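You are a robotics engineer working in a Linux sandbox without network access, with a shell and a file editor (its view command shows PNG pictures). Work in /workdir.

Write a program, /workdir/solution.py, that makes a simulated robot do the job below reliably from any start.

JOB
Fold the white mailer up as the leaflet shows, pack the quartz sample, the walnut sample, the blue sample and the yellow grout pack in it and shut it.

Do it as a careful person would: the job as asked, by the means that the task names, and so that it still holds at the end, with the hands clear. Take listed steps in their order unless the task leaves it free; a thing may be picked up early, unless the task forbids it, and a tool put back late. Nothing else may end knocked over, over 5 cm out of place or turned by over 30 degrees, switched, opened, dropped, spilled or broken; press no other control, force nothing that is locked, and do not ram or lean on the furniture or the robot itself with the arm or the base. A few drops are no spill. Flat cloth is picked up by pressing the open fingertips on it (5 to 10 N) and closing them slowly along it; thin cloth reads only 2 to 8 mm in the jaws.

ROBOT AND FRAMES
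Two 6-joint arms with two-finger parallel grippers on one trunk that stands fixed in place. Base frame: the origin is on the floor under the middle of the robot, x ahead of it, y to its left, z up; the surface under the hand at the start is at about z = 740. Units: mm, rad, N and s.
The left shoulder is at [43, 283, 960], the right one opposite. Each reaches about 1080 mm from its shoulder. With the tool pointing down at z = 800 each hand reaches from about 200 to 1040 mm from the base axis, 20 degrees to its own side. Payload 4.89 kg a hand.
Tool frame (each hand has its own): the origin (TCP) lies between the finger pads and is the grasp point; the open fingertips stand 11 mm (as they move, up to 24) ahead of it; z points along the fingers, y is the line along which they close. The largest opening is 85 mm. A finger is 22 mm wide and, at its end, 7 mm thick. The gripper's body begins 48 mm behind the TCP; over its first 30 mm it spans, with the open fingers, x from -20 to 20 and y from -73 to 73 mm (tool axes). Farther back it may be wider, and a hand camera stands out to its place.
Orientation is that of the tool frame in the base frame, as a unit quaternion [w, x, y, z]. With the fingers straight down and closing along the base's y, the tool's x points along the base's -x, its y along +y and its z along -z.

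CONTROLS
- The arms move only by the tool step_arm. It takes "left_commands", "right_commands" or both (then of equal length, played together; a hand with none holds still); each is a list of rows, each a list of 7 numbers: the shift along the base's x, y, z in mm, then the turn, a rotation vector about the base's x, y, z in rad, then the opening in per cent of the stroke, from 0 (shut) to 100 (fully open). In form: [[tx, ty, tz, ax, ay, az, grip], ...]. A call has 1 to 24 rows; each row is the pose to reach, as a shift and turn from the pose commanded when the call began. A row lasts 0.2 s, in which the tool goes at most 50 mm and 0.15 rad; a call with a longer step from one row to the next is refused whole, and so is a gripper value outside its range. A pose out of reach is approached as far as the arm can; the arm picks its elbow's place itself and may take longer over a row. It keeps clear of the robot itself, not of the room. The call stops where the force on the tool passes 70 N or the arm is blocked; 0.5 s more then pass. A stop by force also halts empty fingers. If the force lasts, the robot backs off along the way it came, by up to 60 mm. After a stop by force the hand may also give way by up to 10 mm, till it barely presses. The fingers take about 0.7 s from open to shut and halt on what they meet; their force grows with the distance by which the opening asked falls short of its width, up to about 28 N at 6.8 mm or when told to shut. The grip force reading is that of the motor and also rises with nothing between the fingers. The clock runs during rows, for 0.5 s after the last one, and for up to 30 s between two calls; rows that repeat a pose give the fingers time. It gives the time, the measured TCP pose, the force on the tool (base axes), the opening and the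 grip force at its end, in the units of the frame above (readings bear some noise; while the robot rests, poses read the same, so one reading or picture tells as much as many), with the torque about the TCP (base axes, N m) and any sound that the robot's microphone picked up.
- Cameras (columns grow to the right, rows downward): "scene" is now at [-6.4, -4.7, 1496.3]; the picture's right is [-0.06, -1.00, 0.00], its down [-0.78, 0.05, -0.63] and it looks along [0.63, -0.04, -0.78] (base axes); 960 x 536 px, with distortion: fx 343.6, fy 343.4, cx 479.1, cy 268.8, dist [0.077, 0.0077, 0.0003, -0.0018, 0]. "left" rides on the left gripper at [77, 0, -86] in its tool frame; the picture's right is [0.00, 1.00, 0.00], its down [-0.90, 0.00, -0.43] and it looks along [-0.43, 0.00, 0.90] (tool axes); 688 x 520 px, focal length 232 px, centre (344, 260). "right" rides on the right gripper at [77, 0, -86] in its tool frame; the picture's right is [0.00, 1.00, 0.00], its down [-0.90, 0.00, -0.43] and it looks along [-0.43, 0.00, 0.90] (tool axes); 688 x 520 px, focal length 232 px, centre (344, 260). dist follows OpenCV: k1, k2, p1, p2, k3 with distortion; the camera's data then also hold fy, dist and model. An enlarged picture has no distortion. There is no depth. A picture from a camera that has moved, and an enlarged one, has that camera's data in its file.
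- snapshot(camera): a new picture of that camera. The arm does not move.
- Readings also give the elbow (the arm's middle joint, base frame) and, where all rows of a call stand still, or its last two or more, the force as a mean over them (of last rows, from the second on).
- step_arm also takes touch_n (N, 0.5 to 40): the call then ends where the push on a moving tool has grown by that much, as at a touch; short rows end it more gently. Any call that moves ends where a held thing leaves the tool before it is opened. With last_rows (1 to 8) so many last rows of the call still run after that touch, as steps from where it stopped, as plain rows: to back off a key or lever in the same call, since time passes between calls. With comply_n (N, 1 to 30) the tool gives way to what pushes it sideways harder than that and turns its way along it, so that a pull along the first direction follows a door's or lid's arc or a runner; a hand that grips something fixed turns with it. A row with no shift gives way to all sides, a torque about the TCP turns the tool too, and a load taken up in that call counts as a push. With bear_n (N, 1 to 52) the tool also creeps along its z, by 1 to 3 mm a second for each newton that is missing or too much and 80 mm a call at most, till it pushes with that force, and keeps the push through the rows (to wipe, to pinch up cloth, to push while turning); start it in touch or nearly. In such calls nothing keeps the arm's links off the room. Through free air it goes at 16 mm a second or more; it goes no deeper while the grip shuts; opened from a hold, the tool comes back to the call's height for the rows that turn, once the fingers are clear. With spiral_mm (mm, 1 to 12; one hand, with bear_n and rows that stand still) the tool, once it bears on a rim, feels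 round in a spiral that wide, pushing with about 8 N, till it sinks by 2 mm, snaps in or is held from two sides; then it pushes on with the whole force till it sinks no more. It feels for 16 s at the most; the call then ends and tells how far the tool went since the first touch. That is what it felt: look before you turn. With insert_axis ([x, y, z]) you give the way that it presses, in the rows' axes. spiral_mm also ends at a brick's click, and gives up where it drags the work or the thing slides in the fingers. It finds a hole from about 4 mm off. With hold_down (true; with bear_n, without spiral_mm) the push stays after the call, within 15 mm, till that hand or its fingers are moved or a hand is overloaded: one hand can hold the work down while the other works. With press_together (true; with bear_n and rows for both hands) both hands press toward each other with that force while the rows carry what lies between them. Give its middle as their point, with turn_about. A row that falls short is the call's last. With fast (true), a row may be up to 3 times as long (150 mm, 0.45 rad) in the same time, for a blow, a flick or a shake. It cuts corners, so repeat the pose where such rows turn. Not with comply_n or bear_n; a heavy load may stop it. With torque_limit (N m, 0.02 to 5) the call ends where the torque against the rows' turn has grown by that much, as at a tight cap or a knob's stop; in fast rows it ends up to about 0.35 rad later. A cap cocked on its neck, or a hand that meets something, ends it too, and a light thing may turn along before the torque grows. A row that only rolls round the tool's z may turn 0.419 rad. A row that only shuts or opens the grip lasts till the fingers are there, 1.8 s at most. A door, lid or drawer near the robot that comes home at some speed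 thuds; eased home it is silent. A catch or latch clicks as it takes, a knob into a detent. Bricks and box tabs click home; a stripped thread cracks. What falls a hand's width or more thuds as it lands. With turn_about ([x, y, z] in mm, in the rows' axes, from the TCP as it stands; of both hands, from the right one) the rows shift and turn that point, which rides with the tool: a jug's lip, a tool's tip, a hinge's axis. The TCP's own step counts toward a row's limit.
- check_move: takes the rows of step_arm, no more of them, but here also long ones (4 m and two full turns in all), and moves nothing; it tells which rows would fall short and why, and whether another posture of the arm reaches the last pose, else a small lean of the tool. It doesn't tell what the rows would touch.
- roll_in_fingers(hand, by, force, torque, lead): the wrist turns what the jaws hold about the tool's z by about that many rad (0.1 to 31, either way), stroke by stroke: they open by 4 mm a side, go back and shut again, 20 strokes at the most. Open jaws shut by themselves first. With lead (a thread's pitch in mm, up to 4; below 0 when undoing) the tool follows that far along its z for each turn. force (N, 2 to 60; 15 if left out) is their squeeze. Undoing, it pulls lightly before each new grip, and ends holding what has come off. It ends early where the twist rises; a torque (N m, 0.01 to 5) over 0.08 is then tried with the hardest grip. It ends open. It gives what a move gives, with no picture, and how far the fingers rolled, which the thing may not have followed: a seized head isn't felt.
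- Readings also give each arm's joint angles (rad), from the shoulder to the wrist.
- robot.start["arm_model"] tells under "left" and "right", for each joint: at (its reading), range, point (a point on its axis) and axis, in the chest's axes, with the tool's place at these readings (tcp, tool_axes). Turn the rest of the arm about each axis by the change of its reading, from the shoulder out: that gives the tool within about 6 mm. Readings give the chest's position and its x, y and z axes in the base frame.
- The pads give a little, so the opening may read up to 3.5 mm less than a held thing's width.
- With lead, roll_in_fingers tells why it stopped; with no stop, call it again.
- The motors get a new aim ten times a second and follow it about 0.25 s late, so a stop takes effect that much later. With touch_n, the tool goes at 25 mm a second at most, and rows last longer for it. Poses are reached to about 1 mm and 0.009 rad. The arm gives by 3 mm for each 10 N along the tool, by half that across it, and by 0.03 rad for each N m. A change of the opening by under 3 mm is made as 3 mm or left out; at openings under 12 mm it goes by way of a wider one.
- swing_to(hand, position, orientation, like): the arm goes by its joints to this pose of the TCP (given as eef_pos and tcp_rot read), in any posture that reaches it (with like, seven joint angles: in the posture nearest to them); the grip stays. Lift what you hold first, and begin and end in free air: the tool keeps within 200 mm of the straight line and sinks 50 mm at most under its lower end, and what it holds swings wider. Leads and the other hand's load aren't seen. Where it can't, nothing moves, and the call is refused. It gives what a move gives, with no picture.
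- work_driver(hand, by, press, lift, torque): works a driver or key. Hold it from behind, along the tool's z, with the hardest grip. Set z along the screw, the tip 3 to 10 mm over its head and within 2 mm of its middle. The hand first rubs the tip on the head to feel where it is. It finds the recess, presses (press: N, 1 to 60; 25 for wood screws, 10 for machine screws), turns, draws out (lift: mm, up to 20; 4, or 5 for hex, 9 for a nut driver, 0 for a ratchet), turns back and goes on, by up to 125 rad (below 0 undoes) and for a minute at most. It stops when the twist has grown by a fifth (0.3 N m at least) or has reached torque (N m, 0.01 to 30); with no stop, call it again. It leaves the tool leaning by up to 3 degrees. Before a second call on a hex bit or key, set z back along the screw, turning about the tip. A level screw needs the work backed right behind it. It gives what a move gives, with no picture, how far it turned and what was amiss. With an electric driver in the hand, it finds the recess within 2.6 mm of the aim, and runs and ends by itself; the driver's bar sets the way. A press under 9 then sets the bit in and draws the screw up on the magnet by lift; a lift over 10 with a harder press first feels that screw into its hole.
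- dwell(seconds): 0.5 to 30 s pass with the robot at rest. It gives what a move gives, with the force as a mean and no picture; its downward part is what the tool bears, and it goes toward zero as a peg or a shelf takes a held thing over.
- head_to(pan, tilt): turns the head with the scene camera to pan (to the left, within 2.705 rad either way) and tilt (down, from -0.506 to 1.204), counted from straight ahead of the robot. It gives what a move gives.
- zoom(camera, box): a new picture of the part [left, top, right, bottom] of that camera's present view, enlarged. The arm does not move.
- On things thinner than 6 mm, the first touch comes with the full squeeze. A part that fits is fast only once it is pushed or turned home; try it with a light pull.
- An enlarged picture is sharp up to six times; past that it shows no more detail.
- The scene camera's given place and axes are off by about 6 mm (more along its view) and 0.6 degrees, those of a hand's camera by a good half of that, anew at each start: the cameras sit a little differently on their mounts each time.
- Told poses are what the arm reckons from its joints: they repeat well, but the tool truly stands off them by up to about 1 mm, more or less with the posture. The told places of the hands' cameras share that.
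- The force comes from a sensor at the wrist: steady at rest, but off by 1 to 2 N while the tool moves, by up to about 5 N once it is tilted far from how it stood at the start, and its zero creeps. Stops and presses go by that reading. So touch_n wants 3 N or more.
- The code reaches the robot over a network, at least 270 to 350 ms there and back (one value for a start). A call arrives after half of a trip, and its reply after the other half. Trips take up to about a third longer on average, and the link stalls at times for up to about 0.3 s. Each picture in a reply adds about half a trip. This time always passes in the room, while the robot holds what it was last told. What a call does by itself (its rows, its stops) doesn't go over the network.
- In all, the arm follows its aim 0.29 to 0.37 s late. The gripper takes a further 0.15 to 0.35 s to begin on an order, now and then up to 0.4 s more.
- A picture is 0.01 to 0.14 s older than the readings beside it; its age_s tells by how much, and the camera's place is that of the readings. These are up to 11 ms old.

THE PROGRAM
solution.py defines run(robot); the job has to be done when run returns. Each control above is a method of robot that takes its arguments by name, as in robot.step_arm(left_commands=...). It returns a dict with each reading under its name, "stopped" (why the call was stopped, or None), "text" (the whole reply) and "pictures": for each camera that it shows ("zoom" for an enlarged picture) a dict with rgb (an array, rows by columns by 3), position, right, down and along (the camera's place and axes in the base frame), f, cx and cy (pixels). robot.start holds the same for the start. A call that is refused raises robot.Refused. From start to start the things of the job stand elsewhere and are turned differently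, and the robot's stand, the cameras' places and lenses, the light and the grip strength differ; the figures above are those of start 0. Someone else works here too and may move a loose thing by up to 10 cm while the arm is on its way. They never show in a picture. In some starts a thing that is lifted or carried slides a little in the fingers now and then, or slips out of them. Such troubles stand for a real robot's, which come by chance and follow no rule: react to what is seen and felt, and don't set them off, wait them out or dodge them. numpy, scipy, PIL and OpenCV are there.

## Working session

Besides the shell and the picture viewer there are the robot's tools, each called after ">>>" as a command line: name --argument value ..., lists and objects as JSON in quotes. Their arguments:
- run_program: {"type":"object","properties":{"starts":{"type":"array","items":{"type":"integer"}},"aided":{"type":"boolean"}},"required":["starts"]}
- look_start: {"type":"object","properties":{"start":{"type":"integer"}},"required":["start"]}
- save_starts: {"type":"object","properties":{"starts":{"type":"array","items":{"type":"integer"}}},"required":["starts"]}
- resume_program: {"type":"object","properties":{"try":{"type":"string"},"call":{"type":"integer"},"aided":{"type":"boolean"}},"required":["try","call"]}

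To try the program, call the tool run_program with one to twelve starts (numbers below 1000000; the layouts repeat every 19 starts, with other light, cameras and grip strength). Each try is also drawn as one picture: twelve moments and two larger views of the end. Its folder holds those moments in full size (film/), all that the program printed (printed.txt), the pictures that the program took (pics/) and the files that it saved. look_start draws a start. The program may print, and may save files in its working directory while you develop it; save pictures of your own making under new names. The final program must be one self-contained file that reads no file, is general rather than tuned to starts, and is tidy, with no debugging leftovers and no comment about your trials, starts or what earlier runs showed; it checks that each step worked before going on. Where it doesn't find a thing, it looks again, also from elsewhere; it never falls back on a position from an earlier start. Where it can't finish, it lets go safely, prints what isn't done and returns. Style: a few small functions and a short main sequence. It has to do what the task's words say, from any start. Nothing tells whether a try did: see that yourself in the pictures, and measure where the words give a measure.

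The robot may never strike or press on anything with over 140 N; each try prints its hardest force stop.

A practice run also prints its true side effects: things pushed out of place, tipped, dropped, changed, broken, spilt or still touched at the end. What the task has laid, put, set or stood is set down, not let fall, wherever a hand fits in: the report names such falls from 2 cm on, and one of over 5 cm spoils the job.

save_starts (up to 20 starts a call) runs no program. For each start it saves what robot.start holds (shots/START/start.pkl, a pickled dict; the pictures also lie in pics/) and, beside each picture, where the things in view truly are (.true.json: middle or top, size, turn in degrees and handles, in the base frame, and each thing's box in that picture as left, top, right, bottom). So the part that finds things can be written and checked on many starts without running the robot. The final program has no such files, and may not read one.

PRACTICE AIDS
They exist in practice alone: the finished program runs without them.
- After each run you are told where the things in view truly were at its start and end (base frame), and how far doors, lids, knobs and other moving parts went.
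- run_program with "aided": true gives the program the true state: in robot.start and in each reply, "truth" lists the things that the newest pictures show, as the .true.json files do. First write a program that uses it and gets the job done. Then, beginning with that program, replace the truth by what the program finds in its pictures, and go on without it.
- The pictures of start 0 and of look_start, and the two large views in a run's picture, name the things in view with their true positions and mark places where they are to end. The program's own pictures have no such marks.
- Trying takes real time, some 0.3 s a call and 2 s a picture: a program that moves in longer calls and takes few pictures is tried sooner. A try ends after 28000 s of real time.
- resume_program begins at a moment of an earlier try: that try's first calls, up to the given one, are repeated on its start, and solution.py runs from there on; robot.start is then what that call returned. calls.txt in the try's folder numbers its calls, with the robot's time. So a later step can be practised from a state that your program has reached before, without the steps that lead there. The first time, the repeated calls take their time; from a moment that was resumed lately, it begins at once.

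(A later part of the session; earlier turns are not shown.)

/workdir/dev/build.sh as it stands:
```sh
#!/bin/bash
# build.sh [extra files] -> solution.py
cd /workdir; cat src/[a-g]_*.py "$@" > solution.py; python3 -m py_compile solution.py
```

```bash
cd /workdir; cat src/b_shapes.py src/c_vision.py
```

```text
# ---------------------------------------------------------------- shapes

def blank_panels():
    """The panels of the blank: name -> (parent, point of its crease, way out from it, outline)."""
    def whole(half):
        return half + [(-u, v) for u, v in half[::-1]]

    def side(s, e, outline):
        return [(s * u, e * v) for u, v in outline]

    panels = {
        'base': (None, 0 * U, V, whole([(108.3, -66.5), (108.3, 66.5)])),
        ('wall', -1): ('base', -66.5 * V, -V, whole([(105, -66.5), (105, -139.3)])),
        ('wall', 1): ('base', 66.5 * V, V, whole([(105, 66.5), (105, 139.6)])),
        'lid': (('wall', 1), 139.6 * V, V, whole([(97.3, 139.6), (97.3, 268)])),
        'tuck': ('lid', 268 * V, V, whole([(92, 268), (92, 317), (87, 329), (74, 335)]))}
    for s in SIDES:
        for e in SIDES:
            panels['ear', s, e] = (('wall', e), s * 105 * U, s * U, side(
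                s, e, [(105, 69.5), (166.5, 69.5), (166.5, 121.5), (140, 134.7), (105, 136.7)]))
        panels['outer', s] = ('base', s * 108.3 * U, s * U, side(
            s, 1, [(108.3, -67.5), (181.3, -67.5), (181.3, 67.5), (108.3, 67.5)]))
        panels['top', s] = (('outer', s), s * 181.3 * U, s * U, side(
            s, 1, [(181.3, -64), (188.1, -64), (188.1, 64), (181.3, 64)]))
        panels['inner', s] = (('top', s), s * 188.1 * U, s * U, side(
            s, 1, [(188.1, -63), (258.2, -61.2), (258.2, 61.2), (188.1, 63)]))
        panels['wing', s] = ('lid', s * 97.3 * U, s * U, side(
            s, 1, [(97.3, 140.5), (110, 143.3), (125.5, 152.3), (140.7, 167.3), (160.4, 195.5), (160.4, 239), (97.3, 261.3)]))
    return panels


PANELS = blank_panels()
SPANS = {'wall': (-2, 110, 1.5), 'ear': (-40, 125, 2), 'outer': (-2, 100, 2), 'wing': (0, 125, 2),
         'tuck': (0, 90, 2), 'lid': (-4, 62, 2)}
WALLS = ('wall', -1), ('wall', 1)


def within(outline, points):
    """Which of the points lie in the convex outline."""
    a = np.array(outline, float)
    along, to = np.roll(a, -1, 0) - a, points[:, None, :2] - a
    cross = along[:, 0] * to[..., 1] - along[:, 1] * to[..., 0]
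    return (cross >= 0).all(1) | (cross <= 0).all(1)


def rim(outline, spacing=5):
    """Points along a convex outline, with the ways along it and out of it."""
    corners = np.pad(np.array(outline, float), ((0, 0), (0, 1)))
    rows = []
    for a, b in zip(corners, np.roll(corners, -1, 0)):
        n, along = int(np.linalg.norm(b - a) / spacing), unit(b - a)
        out = np.cross(along, Z)
        out *= np.sign(out @ (a - corners.mean(0)))
        rows += [(a + (b - a) * (k + .5) / n, along, out) for k in range(n)]
    return np.array(rows)


RIMS = {name: rim(panel[3]) for name, panel in PANELS.items()}
CUT = {name: ~np.any([within(panel[3], rows[:, 0] + .5 * rows[:, 2]) for panel in PANELS.values()], 0)
       for name, rows in RIMS.items()}


def hangs_on(name, other):
    return name == other or name is not None and hangs_on(PANELS[name][0], other)


def stand(state):
    """Axes and origin of a thing that lies at x, y, yaw."""
    return turn(Z, state['yaw']), vec(state['x'], state['y'], TABLE + state['z'])


class Mailer:
    """The mailer's shape; a state holds its place and the angle of each panel."""
    radius, tint = 60, vec(-1, 0, 1)

    @staticmethod
    def parts(state):
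        """Axes and origin of each panel's middle plane."""
        R, o = stand(state)
        parts = {None: (R, o + 1.5 * Z)}
        for name, (parent, crease, out, _) in PANELS.items():
            (R, o), T = parts[parent], turn(np.cross(out, Z), state[name])
            parts[name] = (R @ T, o + R @ (crease - T @ crease))
        del parts[None]
        return parts

    @staticmethod
    def depth(parts, eye, points):
        """How far behind each point the ray from the eye first meets card."""
        ray = unit(points - eye)
        first = np.full(len(points), np.inf)
        for name, (R, o) in parts.items():
            start, way = (eye - o) @ R, ray @ R
            t = -start[2] / np.where(abs(way[:, 2]) < 1e-6, 1e-6, way[:, 2])
            hit = (t > 0) & within(PANELS[name][3], start + t[:, None] * way)
            first[hit] = np.minimum(first[hit], t[hit])
        return first - np.linalg.norm(points - eye, axis=1)

    def edges(self, state, eye):
        """The edges that show from the eye, for each panel in its own axes: the rim of its face,
        and the far side of a cut edge that stands before other card."""
        parts, cut = self.parts(state), np.concatenate(list(CUT.values()))
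        rims = np.concatenate([RIMS[name] @ R.T + np.outer(U, o) for name, (R, o) in parts.items()])
        behind = self.depth(parts, eye, rims[:, 0] + 4.5 * rims[:, 2])
        shows = (self.depth(parts, eye, rims[:, 0] - 3 * rims[:, 2]) > -2) & (behind > np.where(cut, 12, 999))
        twice = shows & (behind < np.inf) & ((unit(eye - rims[:, 0]) * rims[:, 2]).sum(1) > .5)
        edges, at = {}, 0
        for name, (R, o) in parts.items():
            rows = RIMS[name]
            face, mine = np.outer(U, 1.5 * np.sign((eye - o) @ R[:, 2]) * Z), slice(at, at + len(rows))
            edges[name] = np.concatenate([rows[shows[mine]] + face, rows[twice[mine]] * [[1], [1], [-1]] - face])
            at += len(rows)
        return edges


class Solid:
    """A shape of one part."""

    @staticmethod
    def parts(state):
        return {'body': stand(state)}


class Sample(Solid):
    """A block. colour is its red over green, green over blue and green, as logarithms less the
    table's; tint weighs the logarithms of red, green and blue so that it stands out from the table."""

    def __init__(self, name, size, colour, tint):
        self.name, self.size, self.colour, self.tint = name, vec(*size), vec(*colour), vec(*tint)
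        self.outline = self.size[:2] / 2 * [(1, 1), (-1, 1), (-1, -1), (1, -1)]
        self.radius = self.size[0] / 2

    def edges(self, state, eye):
        """Its silhouette: the foot of the sides that face the eye, the top of the others."""
        (R, o), rows = stand(state), rim(self.outline, 3)
        rows[:, 0, 2] = self.size[2] * ((((eye - o) @ R - rows[:, 0]) * rows[:, 2]).sum(1) < 0)
        return {'body': rows}


class TableEdge(Solid):
    tint = vec(0, 1, 0)

    @staticmethod
    def edges(state, eye):
        return {'body': np.array([(u * U, U, -V) for u in range(-420, 421, 10)])}


MAILER = Mailer()
QUARTZ = Sample('quartz sample', (100, 50, 20), (-.14, -.23, .3), (-1, 0, 1))
WALNUT = Sample('walnut sample', (100, 50, 19), (.15, -.02, -.72), (0, -1, .3))
BLUE = Sample('blue sample', (100, 50, 18), (-.36, -.57, -.55), (-1, 0, .6))
YELLOW = Sample('yellow grout pack', (90, 45, 18), (0, .88, .05), (0, .5, -1))
SAMPLES = (QUARTZ, WALNUT, BLUE, YELLOW)


# ---------------------------------------------------------------- seeing

class View:
    """A picture without distortion; mounts holds how its camera sits off its told place. Only so much
    of its height is free of the hand."""

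    def __init__(self, picture, camera, mounts, free=1.):
        self.camera, self.mounts, self.f = camera, mounts, picture['f']
        self.centre = vec(picture['cx'], picture['cy'])
        self.told = np.array([picture[k] for k in ('right', 'down', 'along')]).T, vec(*picture['position'])
        rgb = np.asarray(picture['rgb'], np.float32)
        self.log = np.log(cv2.GaussianBlur(rgb, (0, 0), 1.0) + 8)
        self.size = vec(rgb.shape[1], rgb.shape[0] * free)

    def pose(self):
        off = vec(*(self.mounts[self.camera, k] for k in range(6)))
        R, o = self.told
        return R @ turn(off[3:], 1), o + R @ off[:3]

    def project(self, points):
        R, o = self.pose()
        p = (points - o) @ R
        return self.centre + self.f * p[..., :2] / np.maximum(p[..., 2:], 1)

    def sample(self, image, pixels):
        """The image at the pixels, and NaN outside the part that is free of the hand."""
        flat = pixels.reshape(-1, pixels.shape[-2], 2).astype(np.float32)
        found = cv2.remap(image.astype(np.float32), flat, None, cv2.INTER_LINEAR).reshape(pixels.shape[:-1] + image.shape[2:])
        found[((pixels < 1) | (pixels > self.size - 2)).any(-1)] = np.nan
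        return found


def placed(shape, state, edges):
    parts = shape.parts(state)
    return np.concatenate([rows @ parts[name][0].T + np.outer(U, parts[name][1]) for name, rows in edges.items()])


def outline_in(view, rows):
    """Pixels of edge points, their outward normals, and the pixels that a mm takes there."""
    at = view.project(rows[..., 0, :])
    along, out = (view.project(rows[..., 0, :] + rows[..., k, :]) - at for k in (1, 2))
    normal = unit(along[..., ::-1] * (1, -1))
    normal *= np.sign((normal * out).sum(-1, keepdims=True))
    return at, normal, view.f / np.linalg.norm(rows[..., 0, :] - view.pose()[1], axis=-1)


def contrast(view, image, rows, width):
    """For each edge point from 0 to 1: how clearly the image falls off across it."""
    at, normal, scale = outline_in(view, rows)
    step = normal * scale[..., None] * width
    return np.nan_to_num(np.tanh((view.sample(image, at - step) - view.sample(image, at + step)) / .15)).clip(0)


def search(view, shape, state, reach, swing, width=9):
    """Moves the state to the best place within reach (mm) and swing (degrees); gives its score."""
    image = cv2.GaussianBlur(view.log @ shape.tint, (0, 0), width * view.f / np.linalg.norm(view.pose()[1] - stand(state)[1]) / 3)
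    shifts = np.pad(np.mgrid[-reach:reach + 1:width, -reach:reach + 1:width].reshape(2, -1).T, ((0, 0), (0, 1)))
    best = (-1, 0, 0 * U)
    for yaw in state['yaw'] + np.arange(-swing, swing + .1, 20 * width / shape.radius):
        trial = defaultdict(float, state, yaw=yaw)
        rows = placed(shape, trial, shape.edges(trial, view.pose()[1]))
        rows = rows[::1 + len(rows) // 120] + shifts[:, None, None] * U[:, None]
        scores = contrast(view, image, rows, width * .8).mean(1)
        best = max(best, (scores.max(), yaw, shifts[scores.argmax()]), key=lambda b: b[0])
    state.update(x=state['x'] + best[2][0], y=state['y'] + best[2][1], yaw=best[1])
    return best[0]


def scan(view, box, name, reach):
    """Turns the panel, by reach at the most, to where its cut edges and those that it carries show best:
    as a thin brown line, or as a step from card to wood. In doubt it keeps near the angle that it has."""
    eye, image, expected = view.pose()[1], view.log @ MAILER.tint, box[name]
    scale = view.f / np.linalg.norm(eye - stand(box)[1])
    lines = cv2.morphologyEx(image, cv2.MORPH_BLACKHAT, np.ones((2 * int(3 * scale) + 1,) * 2, np.uint8))
    lines = np.tanh(22 * (cv2.GaussianBlur(lines, (0, 0), scale) - .01))
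    cuts = {part: RIMS[part][CUT[part]] for part in PANELS if hangs_on(part, name)}

    def score(a):
        box[name] = a
        rows = placed(MAILER, box, cuts)
        hidden = MAILER.depth(MAILER.parts(box), eye, rows[:, 0] - rows[:, 2]) < -2
        seen = np.maximum(view.sample(lines, view.project(rows[:, 0])), contrast(view, image / 1.5, rows, 2.5))
        return np.where(hidden | np.isnan(seen), .25, seen).mean() + .15 * np.exp(-((a - expected) / 30) ** 2)
    angles = np.arange(*SPANS[name if name in SPANS else name[0]])
    box[name] = max(angles[abs(angles - expected) < reach], key=score, default=expected)


def lid_is_down(view, box):
    """Whether the lid's bright top reaches right up to the front wall, and no farther."""
    (M, o), (v, u) = stand(box), np.mgrid[-80:51:2, -80:81:4]
    light = np.percentile(view.sample(view.log[..., 1], view.project(np.dstack([u, v, 0 * u + 76]) @ M.T + o)), 80, axis=1)
    dark = v[light < np.median(light) - .18, 0]
    return len(dark) > 0 and -70 <= dark.max() <= -60


def match(view, image, rows, reach):
    """For each edge point: the pixel of the picture's nearest edge, its normal, its scale, a weight."""
    at, normal, scale = outline_in(view, rows)
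    t = np.arange(-reach - .5, reach + .6, .25)
    profile = view.sample(image, at[:, None] + (normal * scale[:, None])[:, None] * t[:, None])
    fall = np.nan_to_num(profile[:, :-2] - profile[:, 2:]) * 2 / np.minimum(scale, 1.3)[:, None]
    peak = (fall[:, 1:-1] >= fall[:, :-2]) & (fall[:, 1:-1] > fall[:, 2:]) & (fall[:, 1:-1] > .025)
    merit = np.sqrt(np.where(peak, fall[:, 1:-1], 0)) * np.exp(-(t[2:-2] / reach) ** 2)
    return at + normal * (scale * t[2:-2][merit.argmax(1)])[:, None], normal, scale, np.minimum(merit.max(1) / .25, 1)


def fit(views, shape, state, slack, reaches=(9, 6, 4, 3, 2)):
    """Draws the shape's edges onto those in the views. slack names what may change, and by about how
    much: keys of the state or of the cameras' mounts. Gives the share of the edges that were found."""
    homes = [views[0].mounts if key in views[0].mounts else state for key in slack]
    first, sigma = vec(*(home[key] for home, key in zip(homes, slack))), vec(*slack.values())
    images, x = [view.log @ shape.tint for view in views], first.copy()

    def misses(x):
        for home, key, value in zip(homes, slack, x):
            home[key] = value
        return np.concatenate([((view.project(placed(shape, state, e)[:, 0]) - m[0]) * m[1]).sum(1) / m[2]
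                               for view, e, m in zip(views, edges, matches)])
    for reach in reaches:
        edges = [shape.edges(state, view.pose()[1]) for view in views]
        matches = [match(view, image, placed(shape, state, e), reach) for view, image, e in zip(views, images, edges)]
        sure, miss = np.concatenate([m[3] for m in matches]), misses(x)
        slope = np.array([(misses(x + d) - miss) / .01 for d in .01 * np.eye(len(x))]).T
        step = 0 * x
        for _ in range(6):
            weight = .2 * sure / (1 + ((miss + slope @ step) / (reach / 3)) ** 2) ** 2
            step = np.linalg.solve((slope.T * weight) @ slope + np.diag(sigma ** -2),
                                   (first - x) / sigma ** 2 - (slope.T * weight) @ miss)
        x += step
        miss = misses(x)
    inside = np.concatenate([~np.isnan(view.sample(image, m[0])) for view, image, m in zip(views, images, matches)])
    return ((sure > .3) & (abs(miss) < 1.2)).sum() / max(inside.sum(), 1)


def find_edge(view, beyond):
    """The table's front edge: the first long dark line on the way from x = beyond to the robot."""
    xs, yaws, image = np.arange(beyond, 250, -3.), np.arange(-95, -84.9, .5), view.log @ TableEdge.tint
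    rows = [placed(TableEdge, defaultdict(float, yaw=yaw), TableEdge.edges(None, None)) for yaw in yaws]
    scores = np.array([contrast(view, image, r + xs[:, None, None, None] * np.outer(U, U), 4).mean(1) for r in rows])
    clear = np.flatnonzero(scores.max(0) > .65)
    if not len(clear):
        return None
    j, i = np.unravel_index(scores[:, clear[0]:clear[0] + 4].argmax(), scores[:, clear[0]:clear[0] + 4].shape)
    edge = defaultdict(float, x=xs[clear[0] + i], yaw=yaws[j])
    return edge if fit([view], TableEdge, edge, {'x': 10, 'yaw': 2}, (6, 4, 3)) > .4 else None


class Plan:
    """The table seen from above, each cell named for the nearest colour: a sample's or the wood's."""
    CELL = 3.

    def __init__(self, view, edge, mailer):
        x, y = np.mgrid[edge['x'] - 45:edge['x'] + 560:self.CELL, -750:750:self.CELL]
        self.cells = np.dstack([x, y, 0 * x + TABLE + 12])
        colour = view.sample(view.log, view.project(self.cells)) @ np.array([(1, -1, 0), (0, 1, -1), (0, 1, 0)]).T
        colour -= np.nanmedian(colour[(x > edge['x'] + 20) & (abs(y) < 500)], 0)
        known = [sample.colour for sample in SAMPLES] + [(0, 0, 0), (.02, .03, -.65), (.5, .35, -.5), (-.15, -.22, -1.5)]
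        self.kind = np.linalg.norm((np.nan_to_num(colour, nan=-9)[:, :, None] - known) * (1.5, 1, .12), axis=-1).argmin(-1)
        eye, points = view.pose()[1], self.cells.reshape(-1, 3)
        self.covered = (MAILER.depth(MAILER.parts(mailer), eye, points) < np.inf).reshape(x.shape)
        self.wood = np.isin(self.kind, (len(SAMPLES), len(SAMPLES) + 1)) & ~self.covered & (x > edge['x'])

    def share(self, mask, size, yaw, hole=(0, 0)):
        """For each cell: how much of a rectangle around it, less a hole, lies in the mask."""
        n = int(np.hypot(*size) / 2 / self.CELL) + 1
        p = abs(np.dstack(np.mgrid[-n:n + 1, -n:n + 1]) * self.CELL @ turn(Z, yaw)[:2, :2]) * 2
        kernel = (p < size).all(-1) & ~(p < hole).all(-1)
        return cv2.filter2D(mask.astype(np.float32), -1, kernel / kernel.sum(), borderType=cv2.BORDER_CONSTANT)

    def guess(self, sample):
        """The state in which a patch of the sample's colour and size best stands out on the wood."""
        mask, size, best = (self.kind == SAMPLES.index(sample)) & ~self.covered, sample.size[:2], (0, None)
        for yaw in range(0, 180, 10):
            score = self.share(mask, size, yaw) * self.share(self.wood | self.covered, size + 50, yaw, size + 18)
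            x, y, _ = self.cells.reshape(-1, 3)[score.argmax()]
            best = max(best, (score.max(), defaultdict(float, x=x, y=y, yaw=yaw)), key=lambda b: b[0])
        return best
```

```bash
cd /workdir; ls runs | tail -20; ls runs/042_start27; cat dev/log.py dev/quiet.py dev/resume.py dev/dry.py
```

```text
040_start32
040_start34
040_start35
040_start36
040_start37
041_start26
041_start34
041_start36
042_start19
042_start24
042_start27
042_start29
042_start30
042_start31
042_start33
042_start34
042_start36
042_start39
042_start53
042_start55
calls.txt
film.png
log.txt
printed.txt
solution.py
state105.pkl
state116.pkl
state127.pkl
state138.pkl
state149.pkl
state160.pkl
state173.pkl
state179.pkl
state200.pkl
state221.pkl
state227.pkl
state239.pkl
state251.pkl
state263.pkl
state275.pkl
state283.pkl
state290.pkl
state295.pkl
state308.pkl
state318.pkl
state328.pkl
state340.pkl
state351.pkl
state62.pkl
state68.pkl
state78.pkl
state84.pkl


# ---- dev logging (not part of the final program)
import time as _t, pickle as _p, builtins as _b
QUIET = False
def print(*a, **k):
    with open('log.txt', 'a') as f: _b.print(*a, **k, file=f)
    if not QUIET or any(w in str(a[0]) for w in ('Not done', 'blocked', 'real', 'SHORT', 'FORCE')): _b.print(*a, **k)
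class _Tap:
    def __init__(s, robot): s.r = robot; s.start = robot.start; s.n = 0; s.truth = {}; s.last = {}; s.t = 0
    def __getattr__(s, k):
        if k == 'Refused': return s.r.Refused
        def call(**kw):
            r = getattr(s.r, k)(**kw); s.n += 1; s.t = r.get('t', s.t)
            if r.get('truth'): s.last = {t['name'].replace('white mailer ', ''): t for t in r['truth']}; s.truth.update(s.last)
            if r.get('stopped') and 'as was asked' not in r['stopped']: print(f'  [{s.n}] STOP', r['stopped'][8:110])
            if r.get('heard'): print(f'  [{s.n}] heard', r['heard'])
            return r
        return call
def _name(k):
    if isinstance(k, str): return {'tuck': 'tuck flap'}.get(k, k)
    if k[0] == 'wall': return ('front', 'back')[k[1] > 0] + ' wall'
    return HAND[k[1]] + ' ' + (('front', 'back')[k[2] > 0] + ' ear' if k[0] == 'ear' else {'outer': 'outer wall', 'top': 'wall top', 'inner': 'inner wall', 'wing': 'lid wing'}[k[0]])
def _short(k): return k if isinstance(k, str) else {'wall': 'FB'[k[1] > 0]}.get(k[0]) or 'LR'[k[1] > 0] + (k[0] if len(k) == 2 else 'fb'[k[2] > 0] + 'e')
_q = []
_fit, _look, _go, _run = fit, look, Rig.go, run
def fit(*a, **k):
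    q = _fit(*a, **k); _q.append(round(float(q), 2)); return q
def _state(g, scans=()):
    T = g.robot.last; m = T.get('white mailer'); b = g.box
    o = f"({b['x']:.1f},{b['y']:.1f},{b['yaw']:.1f})" + (f" err({b['x']-m['centre'][0]:.0f},{b['y']-m['centre'][1]:.0f})" + (f" tilt {m['tilt']}" if m['tilt'] else '') if m else '')
    for k in SAMPLES:
        if k.name in T and m and abs(T[k.name]['centre'][1] - m['centre'][1]) < 110 and not scans: o += f" {k.name[0]}{np.round(stand(b)[0].T @ (vec(*T[k.name]['centre']) - stand(b)[1])).astype(int).tolist()}"
    for k in PANELS:
        t = T.get(_name(k), {}).get('now')
        if k in scans or t is not None and abs(t - b[k]) > 4: o += f" {_short(k)}={b[k]:.0f}" + (f"/{t:.0f}" if t is not None else '')
    return o
def look(g, scans=()):
    _q.clear(); before = dict(g.box)
    try: _look(g, scans)
    finally: print(f'[{g.robot.n}] {g.robot.t:.0f}s', _state(g, scans), _q)
    _p.dump((dict(g.box), g.mounts, g.edge and dict(g.edge), g.bent, before, scans), open(f'state{g.robot.n}.pkl', 'wb'))
def _go2(g, paths, step=40, **k):
    r = _go(g, paths, step, **k)
    for s in paths:
        d = g.measured(s, 0)[0] - g.aim[s][0]; f = np.linalg.norm(g.reply[HAND[s] + '_ft_force'])
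        if np.linalg.norm(d) > 4 + f / 2.5: print(f'  [{g.robot.n}] SHORT', HAND[s], np.round(d).tolist(), 'at', np.round(g.here(s)[0]).tolist())
        elif f > 36: print(f'  [{g.robot.n}] FORCE', HAND[s], round(f), 'at', np.round(g.here(s)[0]).tolist())
    return r
Rig.go = _go2
_settle = Rig.settle
def _settle2(g, s):
    a = g.aim[s][0]; _settle(g, s)
    if g.aim[s][0] is not a: print(f'  [{g.robot.n}] SHORT', HAND[s], np.round(g.aim[s][0] - a).tolist(), 'at', np.round(g.here(s)[0]).tolist())
Rig.settle = _settle2
_sd = set_down
def set_down(g, sample, s, places, R, clear):
    w = g.width(s); gf = g.reply[HAND[s] + '_grip_force']; _m = g.move; t0 = g.robot.t
    def m(s, path, step=40, **k):
        r = _m(s, path, step, **k)
        if 'touch_n' in k: print(f"  [{g.robot.n}] down ask {g.aim[s][2] * .85:.1f} w {w:.1f}>{g.width(s):.1f} g {gf:.0f}>{g.reply[HAND[s] + '_grip_force']:.0f} touch {r} z {g.here(s)[0][2] - clear + 24:.1f}")
        return r
    g.move = m
    try: _sd(g, sample, s, places, R, clear)
    except Blocked as e: print(f'  [{g.robot.n}] blocked:', sample.name[0], str(e)[:45], np.round(g.here(s)[0]), g.width(s), round(g.robot.t - t0, 1)); raise
    finally: del g.move
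def _wrap(n):
    f = globals()[n]
    def w(g, *a, **k):
        print('>', n, *[getattr(x, 'name', None) or round(x) for x in a if not isinstance(x, (dict, list))], end=' ' if n in ('drag', 'fold_ear', 'fold_wing') else '\n')
        try: return f(g, *a, **k)
        except Blocked as e: print('  blocked:', str(e)[:60]); raise
    globals()[n] = w
for _n in 'drag fold_front raise_lid fold_back fold_ear stand_walls fold_side slide_box pick fold_wing bend_tuck shut_lid make_room'.split(): _wrap(_n)
_ps = press_side
def press_side(g, s):
    c = g.clicks; r = _ps(g, s); print(f'  [{g.robot.n}] press felt {r} clicks {c}>{g.clicks}'); return r
_cl = close_look
def close_look(g, s, k, st):
    r = _cl(g, s, k, st); T = g.robot.last.get(k.name); print(f"  close {r['x']-st['x']:.0f},{r['y']-st['y']:.0f}", T and np.round(vec(r['x'], r['y']) - T['centre'][:2])); return r
def peek(g, tag, *names):
    g.zoom([stand(g.box)[1] + 80 * Z], 250); T = g.robot.last; m = T.get('white mailer')
    print(f'  [{g.robot.n}] {tag}', m and (m['centre'][:2], m['yaw']), *[f"{_short(k)}={T[_name(k)]['now']:.0f}" for k in PANELS if _name(k) in T and (k in names or not names)],
          *[f"{HAND[s][0]}F{np.round(stand(g.box)[0].T @ g.reply[HAND[s] + '_ft_force']).astype(int).tolist()}" for s in SIDES])
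def run(robot):
    t0 = _t.time(); _run(_Tap(robot)); print('real', round(_t.time() - t0))

QUIET = True
# resume.py body.py run:call ... -> solution.py that restores the state of that call (chosen by robot time)
import sys, pickle, base64, re, subprocess
S={}
for a in sys.argv[2:]:
    r,c=a.split(':'); t=[float(l.split()[1]) for l in open(f'/workdir/runs/{r}/calls.txt') if l.split()[0]==c][0]
    box,mounts,edge,bent=pickle.load(open(f'/workdir/runs/{r}/state{c}.pkl','rb'))[:4]
    f=lambda d:{k:round(float(v),3) for k,v in d.items()}
    S[t]=(int(c),f(box),f(mounts),f(edge),f(bent))
open('/tmp/res_tail.py','w').write(f'''
STATES={S!r}
def run(robot):
    t0 = _t.time(); g = Rig(_Tap(robot)); n, box, mounts, edge, g.bent = STATES[min(STATES, key=lambda t: abs(t - robot.start['t']))]
    g.robot.n = n; g.box.update(box); g.mounts.update(mounts); g.edge = defaultdict(float, edge); g.aim = {{s: g.measured(s, 0) for s in SIDES}}
    g.scene = View(g.robot.snapshot(camera='scene')['pictures']['scene'], 'scene', g.mounts)
    try: body(g)
    except (Failed, Blocked) as why: print('Not done', why)
    print('real', round(_t.time() - t0))
''')
subprocess.run(['/workdir/dev/build.sh','dev/log.py',sys.argv[1],'/tmp/res_tail.py'])
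import sys, pickle, json, inspect, glob, numpy as np
exec(''.join(open(f).read() for f in sorted(glob.glob('/workdir/src/[a-g]_*.py'))))
EDGE={0:440,1:390,2:540,3:440,4:440,5:440,6:390,7:390,8:390,9:390,10:490,11:440,12:490,13:440,14:540,15:490,16:540,17:440,18:390}
class Fake:
    def __init__(s,n):
        s.start=st=pickle.load(open(f'/workdir/shots/{n}/start.pkl','rb')); s.A=st['arm_model']; s.q={h:np.array(s.A[h]['at']) for h in s.A}; s.t=0; s.calls=0; s.worst={}
        s.cmd={h:s.fk(h,s.q[h])[:2] for h in s.A}; s.w={h:85. for h in s.A}; s.start=s.reply(); s.heldw=None
    def fk(s,h,q):
        A=s.A[h]; R,o=np.eye(3),np.array([0,0,960.]); P=[];X=[]
        for k in range(7):
            p,a=np.array(A['point'][k]),np.array(A['axis'][k],float); P.append(R@p+o); X.append(R@a)
            T=cv2.Rodrigues(a*(q[k]-A['at'][k]))[0]; R,o=R@T,o+R@(p-T@p)
        return R@np.array(A['tcp'])+o, R@Rotation.from_matrix(np.array(A['tool_axes']).T).as_matrix(), np.array(P), np.array(X)
    def ik(s,h,p,R):
        q=s.q[h]; lim=np.array(s.A[h]['range'])
        for _ in range(25):
            c,M,P,X=s.fk(h,q); e=np.r_[p-c,300*rotvec(R@M.T)]
            if np.linalg.norm(e)<.3: break
            J=np.c_[np.cross(X,c-P),300*X].T; q=np.clip(q+np.clip(J.T@np.linalg.solve(J@J.T+300*np.eye(6),e),-.2,.2),lim[:,0],lim[:,1])
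        s.q[h]=q; return np.linalg.norm(e)
    def note(s,kind,val):
        fn=[f.function for f in inspect.stack(0) if f.function not in('note','step_arm','go','move','<lambda>')][:2]; k=(kind,*fn)
        s.worst[k]=max(s.worst.get(k,(-1e9,)),val)
    def pts(s,h):
        c,M,P,X=s.fk(h,s.q[h]); ch=[P[3],P[4],P[5],P[6],c-M[:,2]*70]
        return np.concatenate([np.linspace(a,b,6) for a,b in zip(ch,ch[1:])]),P
    def step_arm(s,**kw):
        new=dict(s.cmd); s.calls+=1; rows={h:np.array(kw[h+'_commands']) for h in s.A if h+'_commands' in kw}
        for r in rows.values():
            d=np.diff(np.vstack([np.zeros(7),r]),axis=0); assert len(r)<=24 and np.linalg.norm(d[:,:3],axis=1).max()<=50 and 0<=r[:,6].min() and r[:,6].max()<=100
        for i in range(len(r)):
            for h,r in rows.items():
                new[h]=(s.cmd[h][0]+r[i,:3],cv2.Rodrigues(r[i,3:6])[0]@s.cmd[h][1]); s.w[h]=r[i,6]*.85
                q0=s.q[h]; e=s.ik(h,*new[h])
                if e>2: s.note('short '+h,(round(e),np.round(new[h][0]).tolist(),np.round(s.q[h],1).tolist()))
                if abs(s.q[h]-q0).max()>.45: s.note('jump '+h,(round(abs(s.q[h]-q0).max(),2),np.round(new[h][0]).tolist()))
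                P=s.pts(h)[1]
                if P[4:,2].min()<830: s.note('low '+h,(round(830-P[4:,2].min()),np.round(P[4:]).tolist()))
            a,b=s.pts('left')[0],s.pts('right')[0]; d=np.linalg.norm(a[:,None]-b,axis=2).min()
            if d<135: s.note('near',(round(135-d),))
        s.cmd=new; s.t+=.2*len(r)+.9; return s.reply()
    def reply(s):
        r={'stopped':None,'heard':'click','left_grip_force':9,'right_grip_force':9,'left_ft_force':[0,0,20],'right_ft_force':[0,0,20]}
        for h in s.A:
            x,y,z,w=Rotation.from_matrix(s.cmd[h][1]).as_quat(); r|={h+'_eef_pos':s.cmd[h][0],h+'_tcp_rot':[w,x,y,z],h+'_width':(50 if abs(s.w[h]-39)<.1 else s.w[h])}
        return r
    def dwell(s,seconds): s.t+=seconds+.4; return s.reply()
for n in map(int,sys.argv[1:]):
    T={t['name']:t for c in ('scene','left','right') for t in json.load(open(f'/workdir/shots/{n}/pics/000_{c}.true.json'))['things']}
    D=lambda t:defaultdict(float,x=t['centre'][0],y=t['centre'][1],yaw=t['yaw']); S={k:D(T[k.name]) for k in SAMPLES}
    class V_: pass
    def search(v,sh,st,*a): sh is MAILER and st.update(D(T['white mailer'])); return 1
    fit=lambda *a:1; find_edge=lambda *a:defaultdict(float,x=EDGE[n],yaw=-90)
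    Rig.survey=Rig.zoom=Rig.hand_view=Rig.turn_head=lambda *a:None
    def look(g,scans=()):
        park(g)
        if scans==WALLS and not g.box['outer',1]: g.box['yaw']+=4
        for e in SIDES:
            if ('ear',1,e) in scans and ('wall',-e) in scans: g.box['wall',e]=81
    lid_is_down=lambda *a:True
    def find_samples(g,w): park(g); return S,None
    def free_spot(g,plan,k,st,least): S[k]=defaultdict(float,x=max(st['x'],EDGE[n]+100),y=np.sign(st['y'])*(least+35),yaw=0); S[k],out=st,S[k]; pend.append((k,out)); return out
    pend=[]; _sd=globals().get('_sd') or set_down
    def set_down(g,*a):
        _sd(g,*a)
        if pend: k,o=pend.pop(); S[k]=o
    r=Fake(n); run(r); print('start',n,'edge',EDGE[n],'time',round(r.t),'calls',r.calls)
    for k,v in r.worst.items(): print('   ',k,v)
```

```bash
cd /workdir; tail -50 runs/042_start27/log.txt; cat runs/042_start27/printed.txt | tail -20; grep -h "blocked" runs/04[02]_*/log.txt
```

```text
  [197] press felt True clicks 2>2
[200] 608s (404.0,-1.4,-90.0) err(3,1) F=87 B=88 [0.47, 0.7]
> fold_side 1
  [213] heard click, click
  [218] press felt True clicks 2>2
[221] 673s (405.1,-2.2,-89.8) err(4,-0) F=88 B=89 [0.72, 0.7]
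> slide_box 560
[227] 695s (566.5,0.1,-89.8) err(3,-1) [0.77, 0.75]
> pick -1 quartz sample
  close -3,4 [1. 1.]
  [236] down ask 39.0 w 50.1>50.1 g 28>27 touch True z 2.2
[239] 723s (565.4,-0.1,-89.8) err(2,-1) q[-32, 7, 13] [0.75, 0.71]
> pick -1 walnut sample
  close -0,3 [2. 0.]
  [248] down ask 39.0 w 50.1>50.1 g 28>28 touch True z 1.9
[251] 751s (565.7,-0.0,-89.8) err(3,-1) q[-32, 6, 13] w[-31, 3, 32] [0.71, 0.71]
> pick 1 blue sample
  close -0,-3 [ 1. -1.]
  [260] down ask 39.0 w 50.1>50.1 g 27>28 touch True z 2.1
[263] 779s (566.1,-0.2,-89.8) err(3,-1) q[-35, 6, 13] w[-36, 2, 32] b[32, 5, 12] [0.73, 0.73]
> pick 1 yellow grout pack
  close 1,-7 [ 1. -2.]
  [272] STOP in row 16 (right hand): the held thing left the tool; the commanded pose is now the measured one
  [272] heard thud
  [272] blocked: y stopped in row 16 (right hand): the held thin [ 95.  -2. 101.] 42.0 4.1
[275] 804s (565.5,-0.2,-89.8) err(3,-1) q[-35, 7, 13] w[-36, 3, 32] b[32, 5, 12] [0.73, 0.7]
> pick 1 yellow grout pack
  close -3,-3 [-1.  0.]
  blocked: a finger met something
[283] 819s (553.2,3.1,-95.5) err(4,0) q[-14, 3, 13] w[-8, 0, 32] b[40, 3, 12] [0.61, 0.76]
> pick 1 yellow grout pack
  close 0,-3 [-1.  0.]
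  [287] STOP in row 3 (right hand): the force on the tool passed its limit at 75 N (the readings are from after the
  blocked: stopped in row 3 (right hand): the force on the tool passed 
[290] 832s (544.5,4.9,-98.8) err(6,-0) q[-14, 2, 13] w[-7, -1, 32] b[40, 2, 12] [0.5, 0.63]
> pick 1 yellow grout pack
  [292] STOP in row 13 (right hand): the force on the tool passed its limit at 99 N (the readings are from after th
  blocked: stopped in row 13 (right hand): the force on the tool passed
[295] 845s (546.2,34.5,-95.4) err(4,-1) q[-13, 3, 13] w[-6, -1, 32] b[40, 2, 12] [0.47, 0.7]
> pick 1 yellow grout pack
  close 2,-2 [1. 2.]
  [305] down ask 42.0 w 44.4>45.3 g 7>8 touch True z 21.8
[308] 873s (548.1,43.0,-93.3) err(4,0) q[-11, 3, 13] w[-5, 0, 32] b[42, 2, 12] y[44, 2, 30] [0.6, 0.67]
> fold_wing -1 [318] 910s (546.8,42.8,-93.3) err(5,-0) Lwing=93/93 [0.39, 0.64]
> fold_wing 1 [328] 947s (544.6,43.9,-93.9) err(5,-0) Rwing=95 [0.52, 0.67]
> bend_tuck
[340] 976s (564.0,43.4,-93.8) err(4,-1) tuck=46 [0.52, 0.58, 0.52, 0.6]
> shut_lid
[351] 1020s (557.3,44.3,-92.9) err(3,0) q[-11, 0, 13] w[-6, -4, 32] b[42, -1, 12] y[43, 0, 30] [0.57, 0.66]
real 2659
  blocked: it is no longer there
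  [272] blocked: y stopped in row 16 (right hand): the held thin [ 95.  -2. 101.] 42.0 4.1
  blocked: a finger met something
  blocked: stopped in row 3 (right hand): the force on the tool passed 
  blocked: stopped in row 13 (right hand): the force on the tool passed
real 2659
  blocked: it is no longer there
  blocked: it is no longer there
  [246] blocked: stopped in row 15 (right hand): the held thing left the tool; the comm [198.  -8.  47.] 42.0
  blocked: a finger met something
  blocked: it is not in the fingers
  blocked: it is not in the fingers
  blocked: it is not in the fingers
  blocked: it is not in the fingers
  blocked: it is not in the fingers
  blocked: it is not in the fingers
  blocked: it is not in the fingers
  blocked: it is not in the fingers
  [22] blocked: stopped in row 4 (right hand): the held thing left the tool; the comma [ 456. -135.   24.] 41.2
  blocked: it is no longer there
  [272] blocked: y stopped in row 16 (right hand): the held thin [ 95.  -2. 101.] 42.0 4.1
  blocked: a finger met something
  blocked: stopped in row 3 (right hand): the force on the tool passed 
  blocked: stopped in row 13 (right hand): the force on the tool passed
  blocked: a finger met something
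  [23] blocked: q stopped in row 5 (left hand): the held thing  [-368.   12.   33.] 38.7 2.0
  blocked: stopped in row 3 (left hand): the held thing left the tool; 
```

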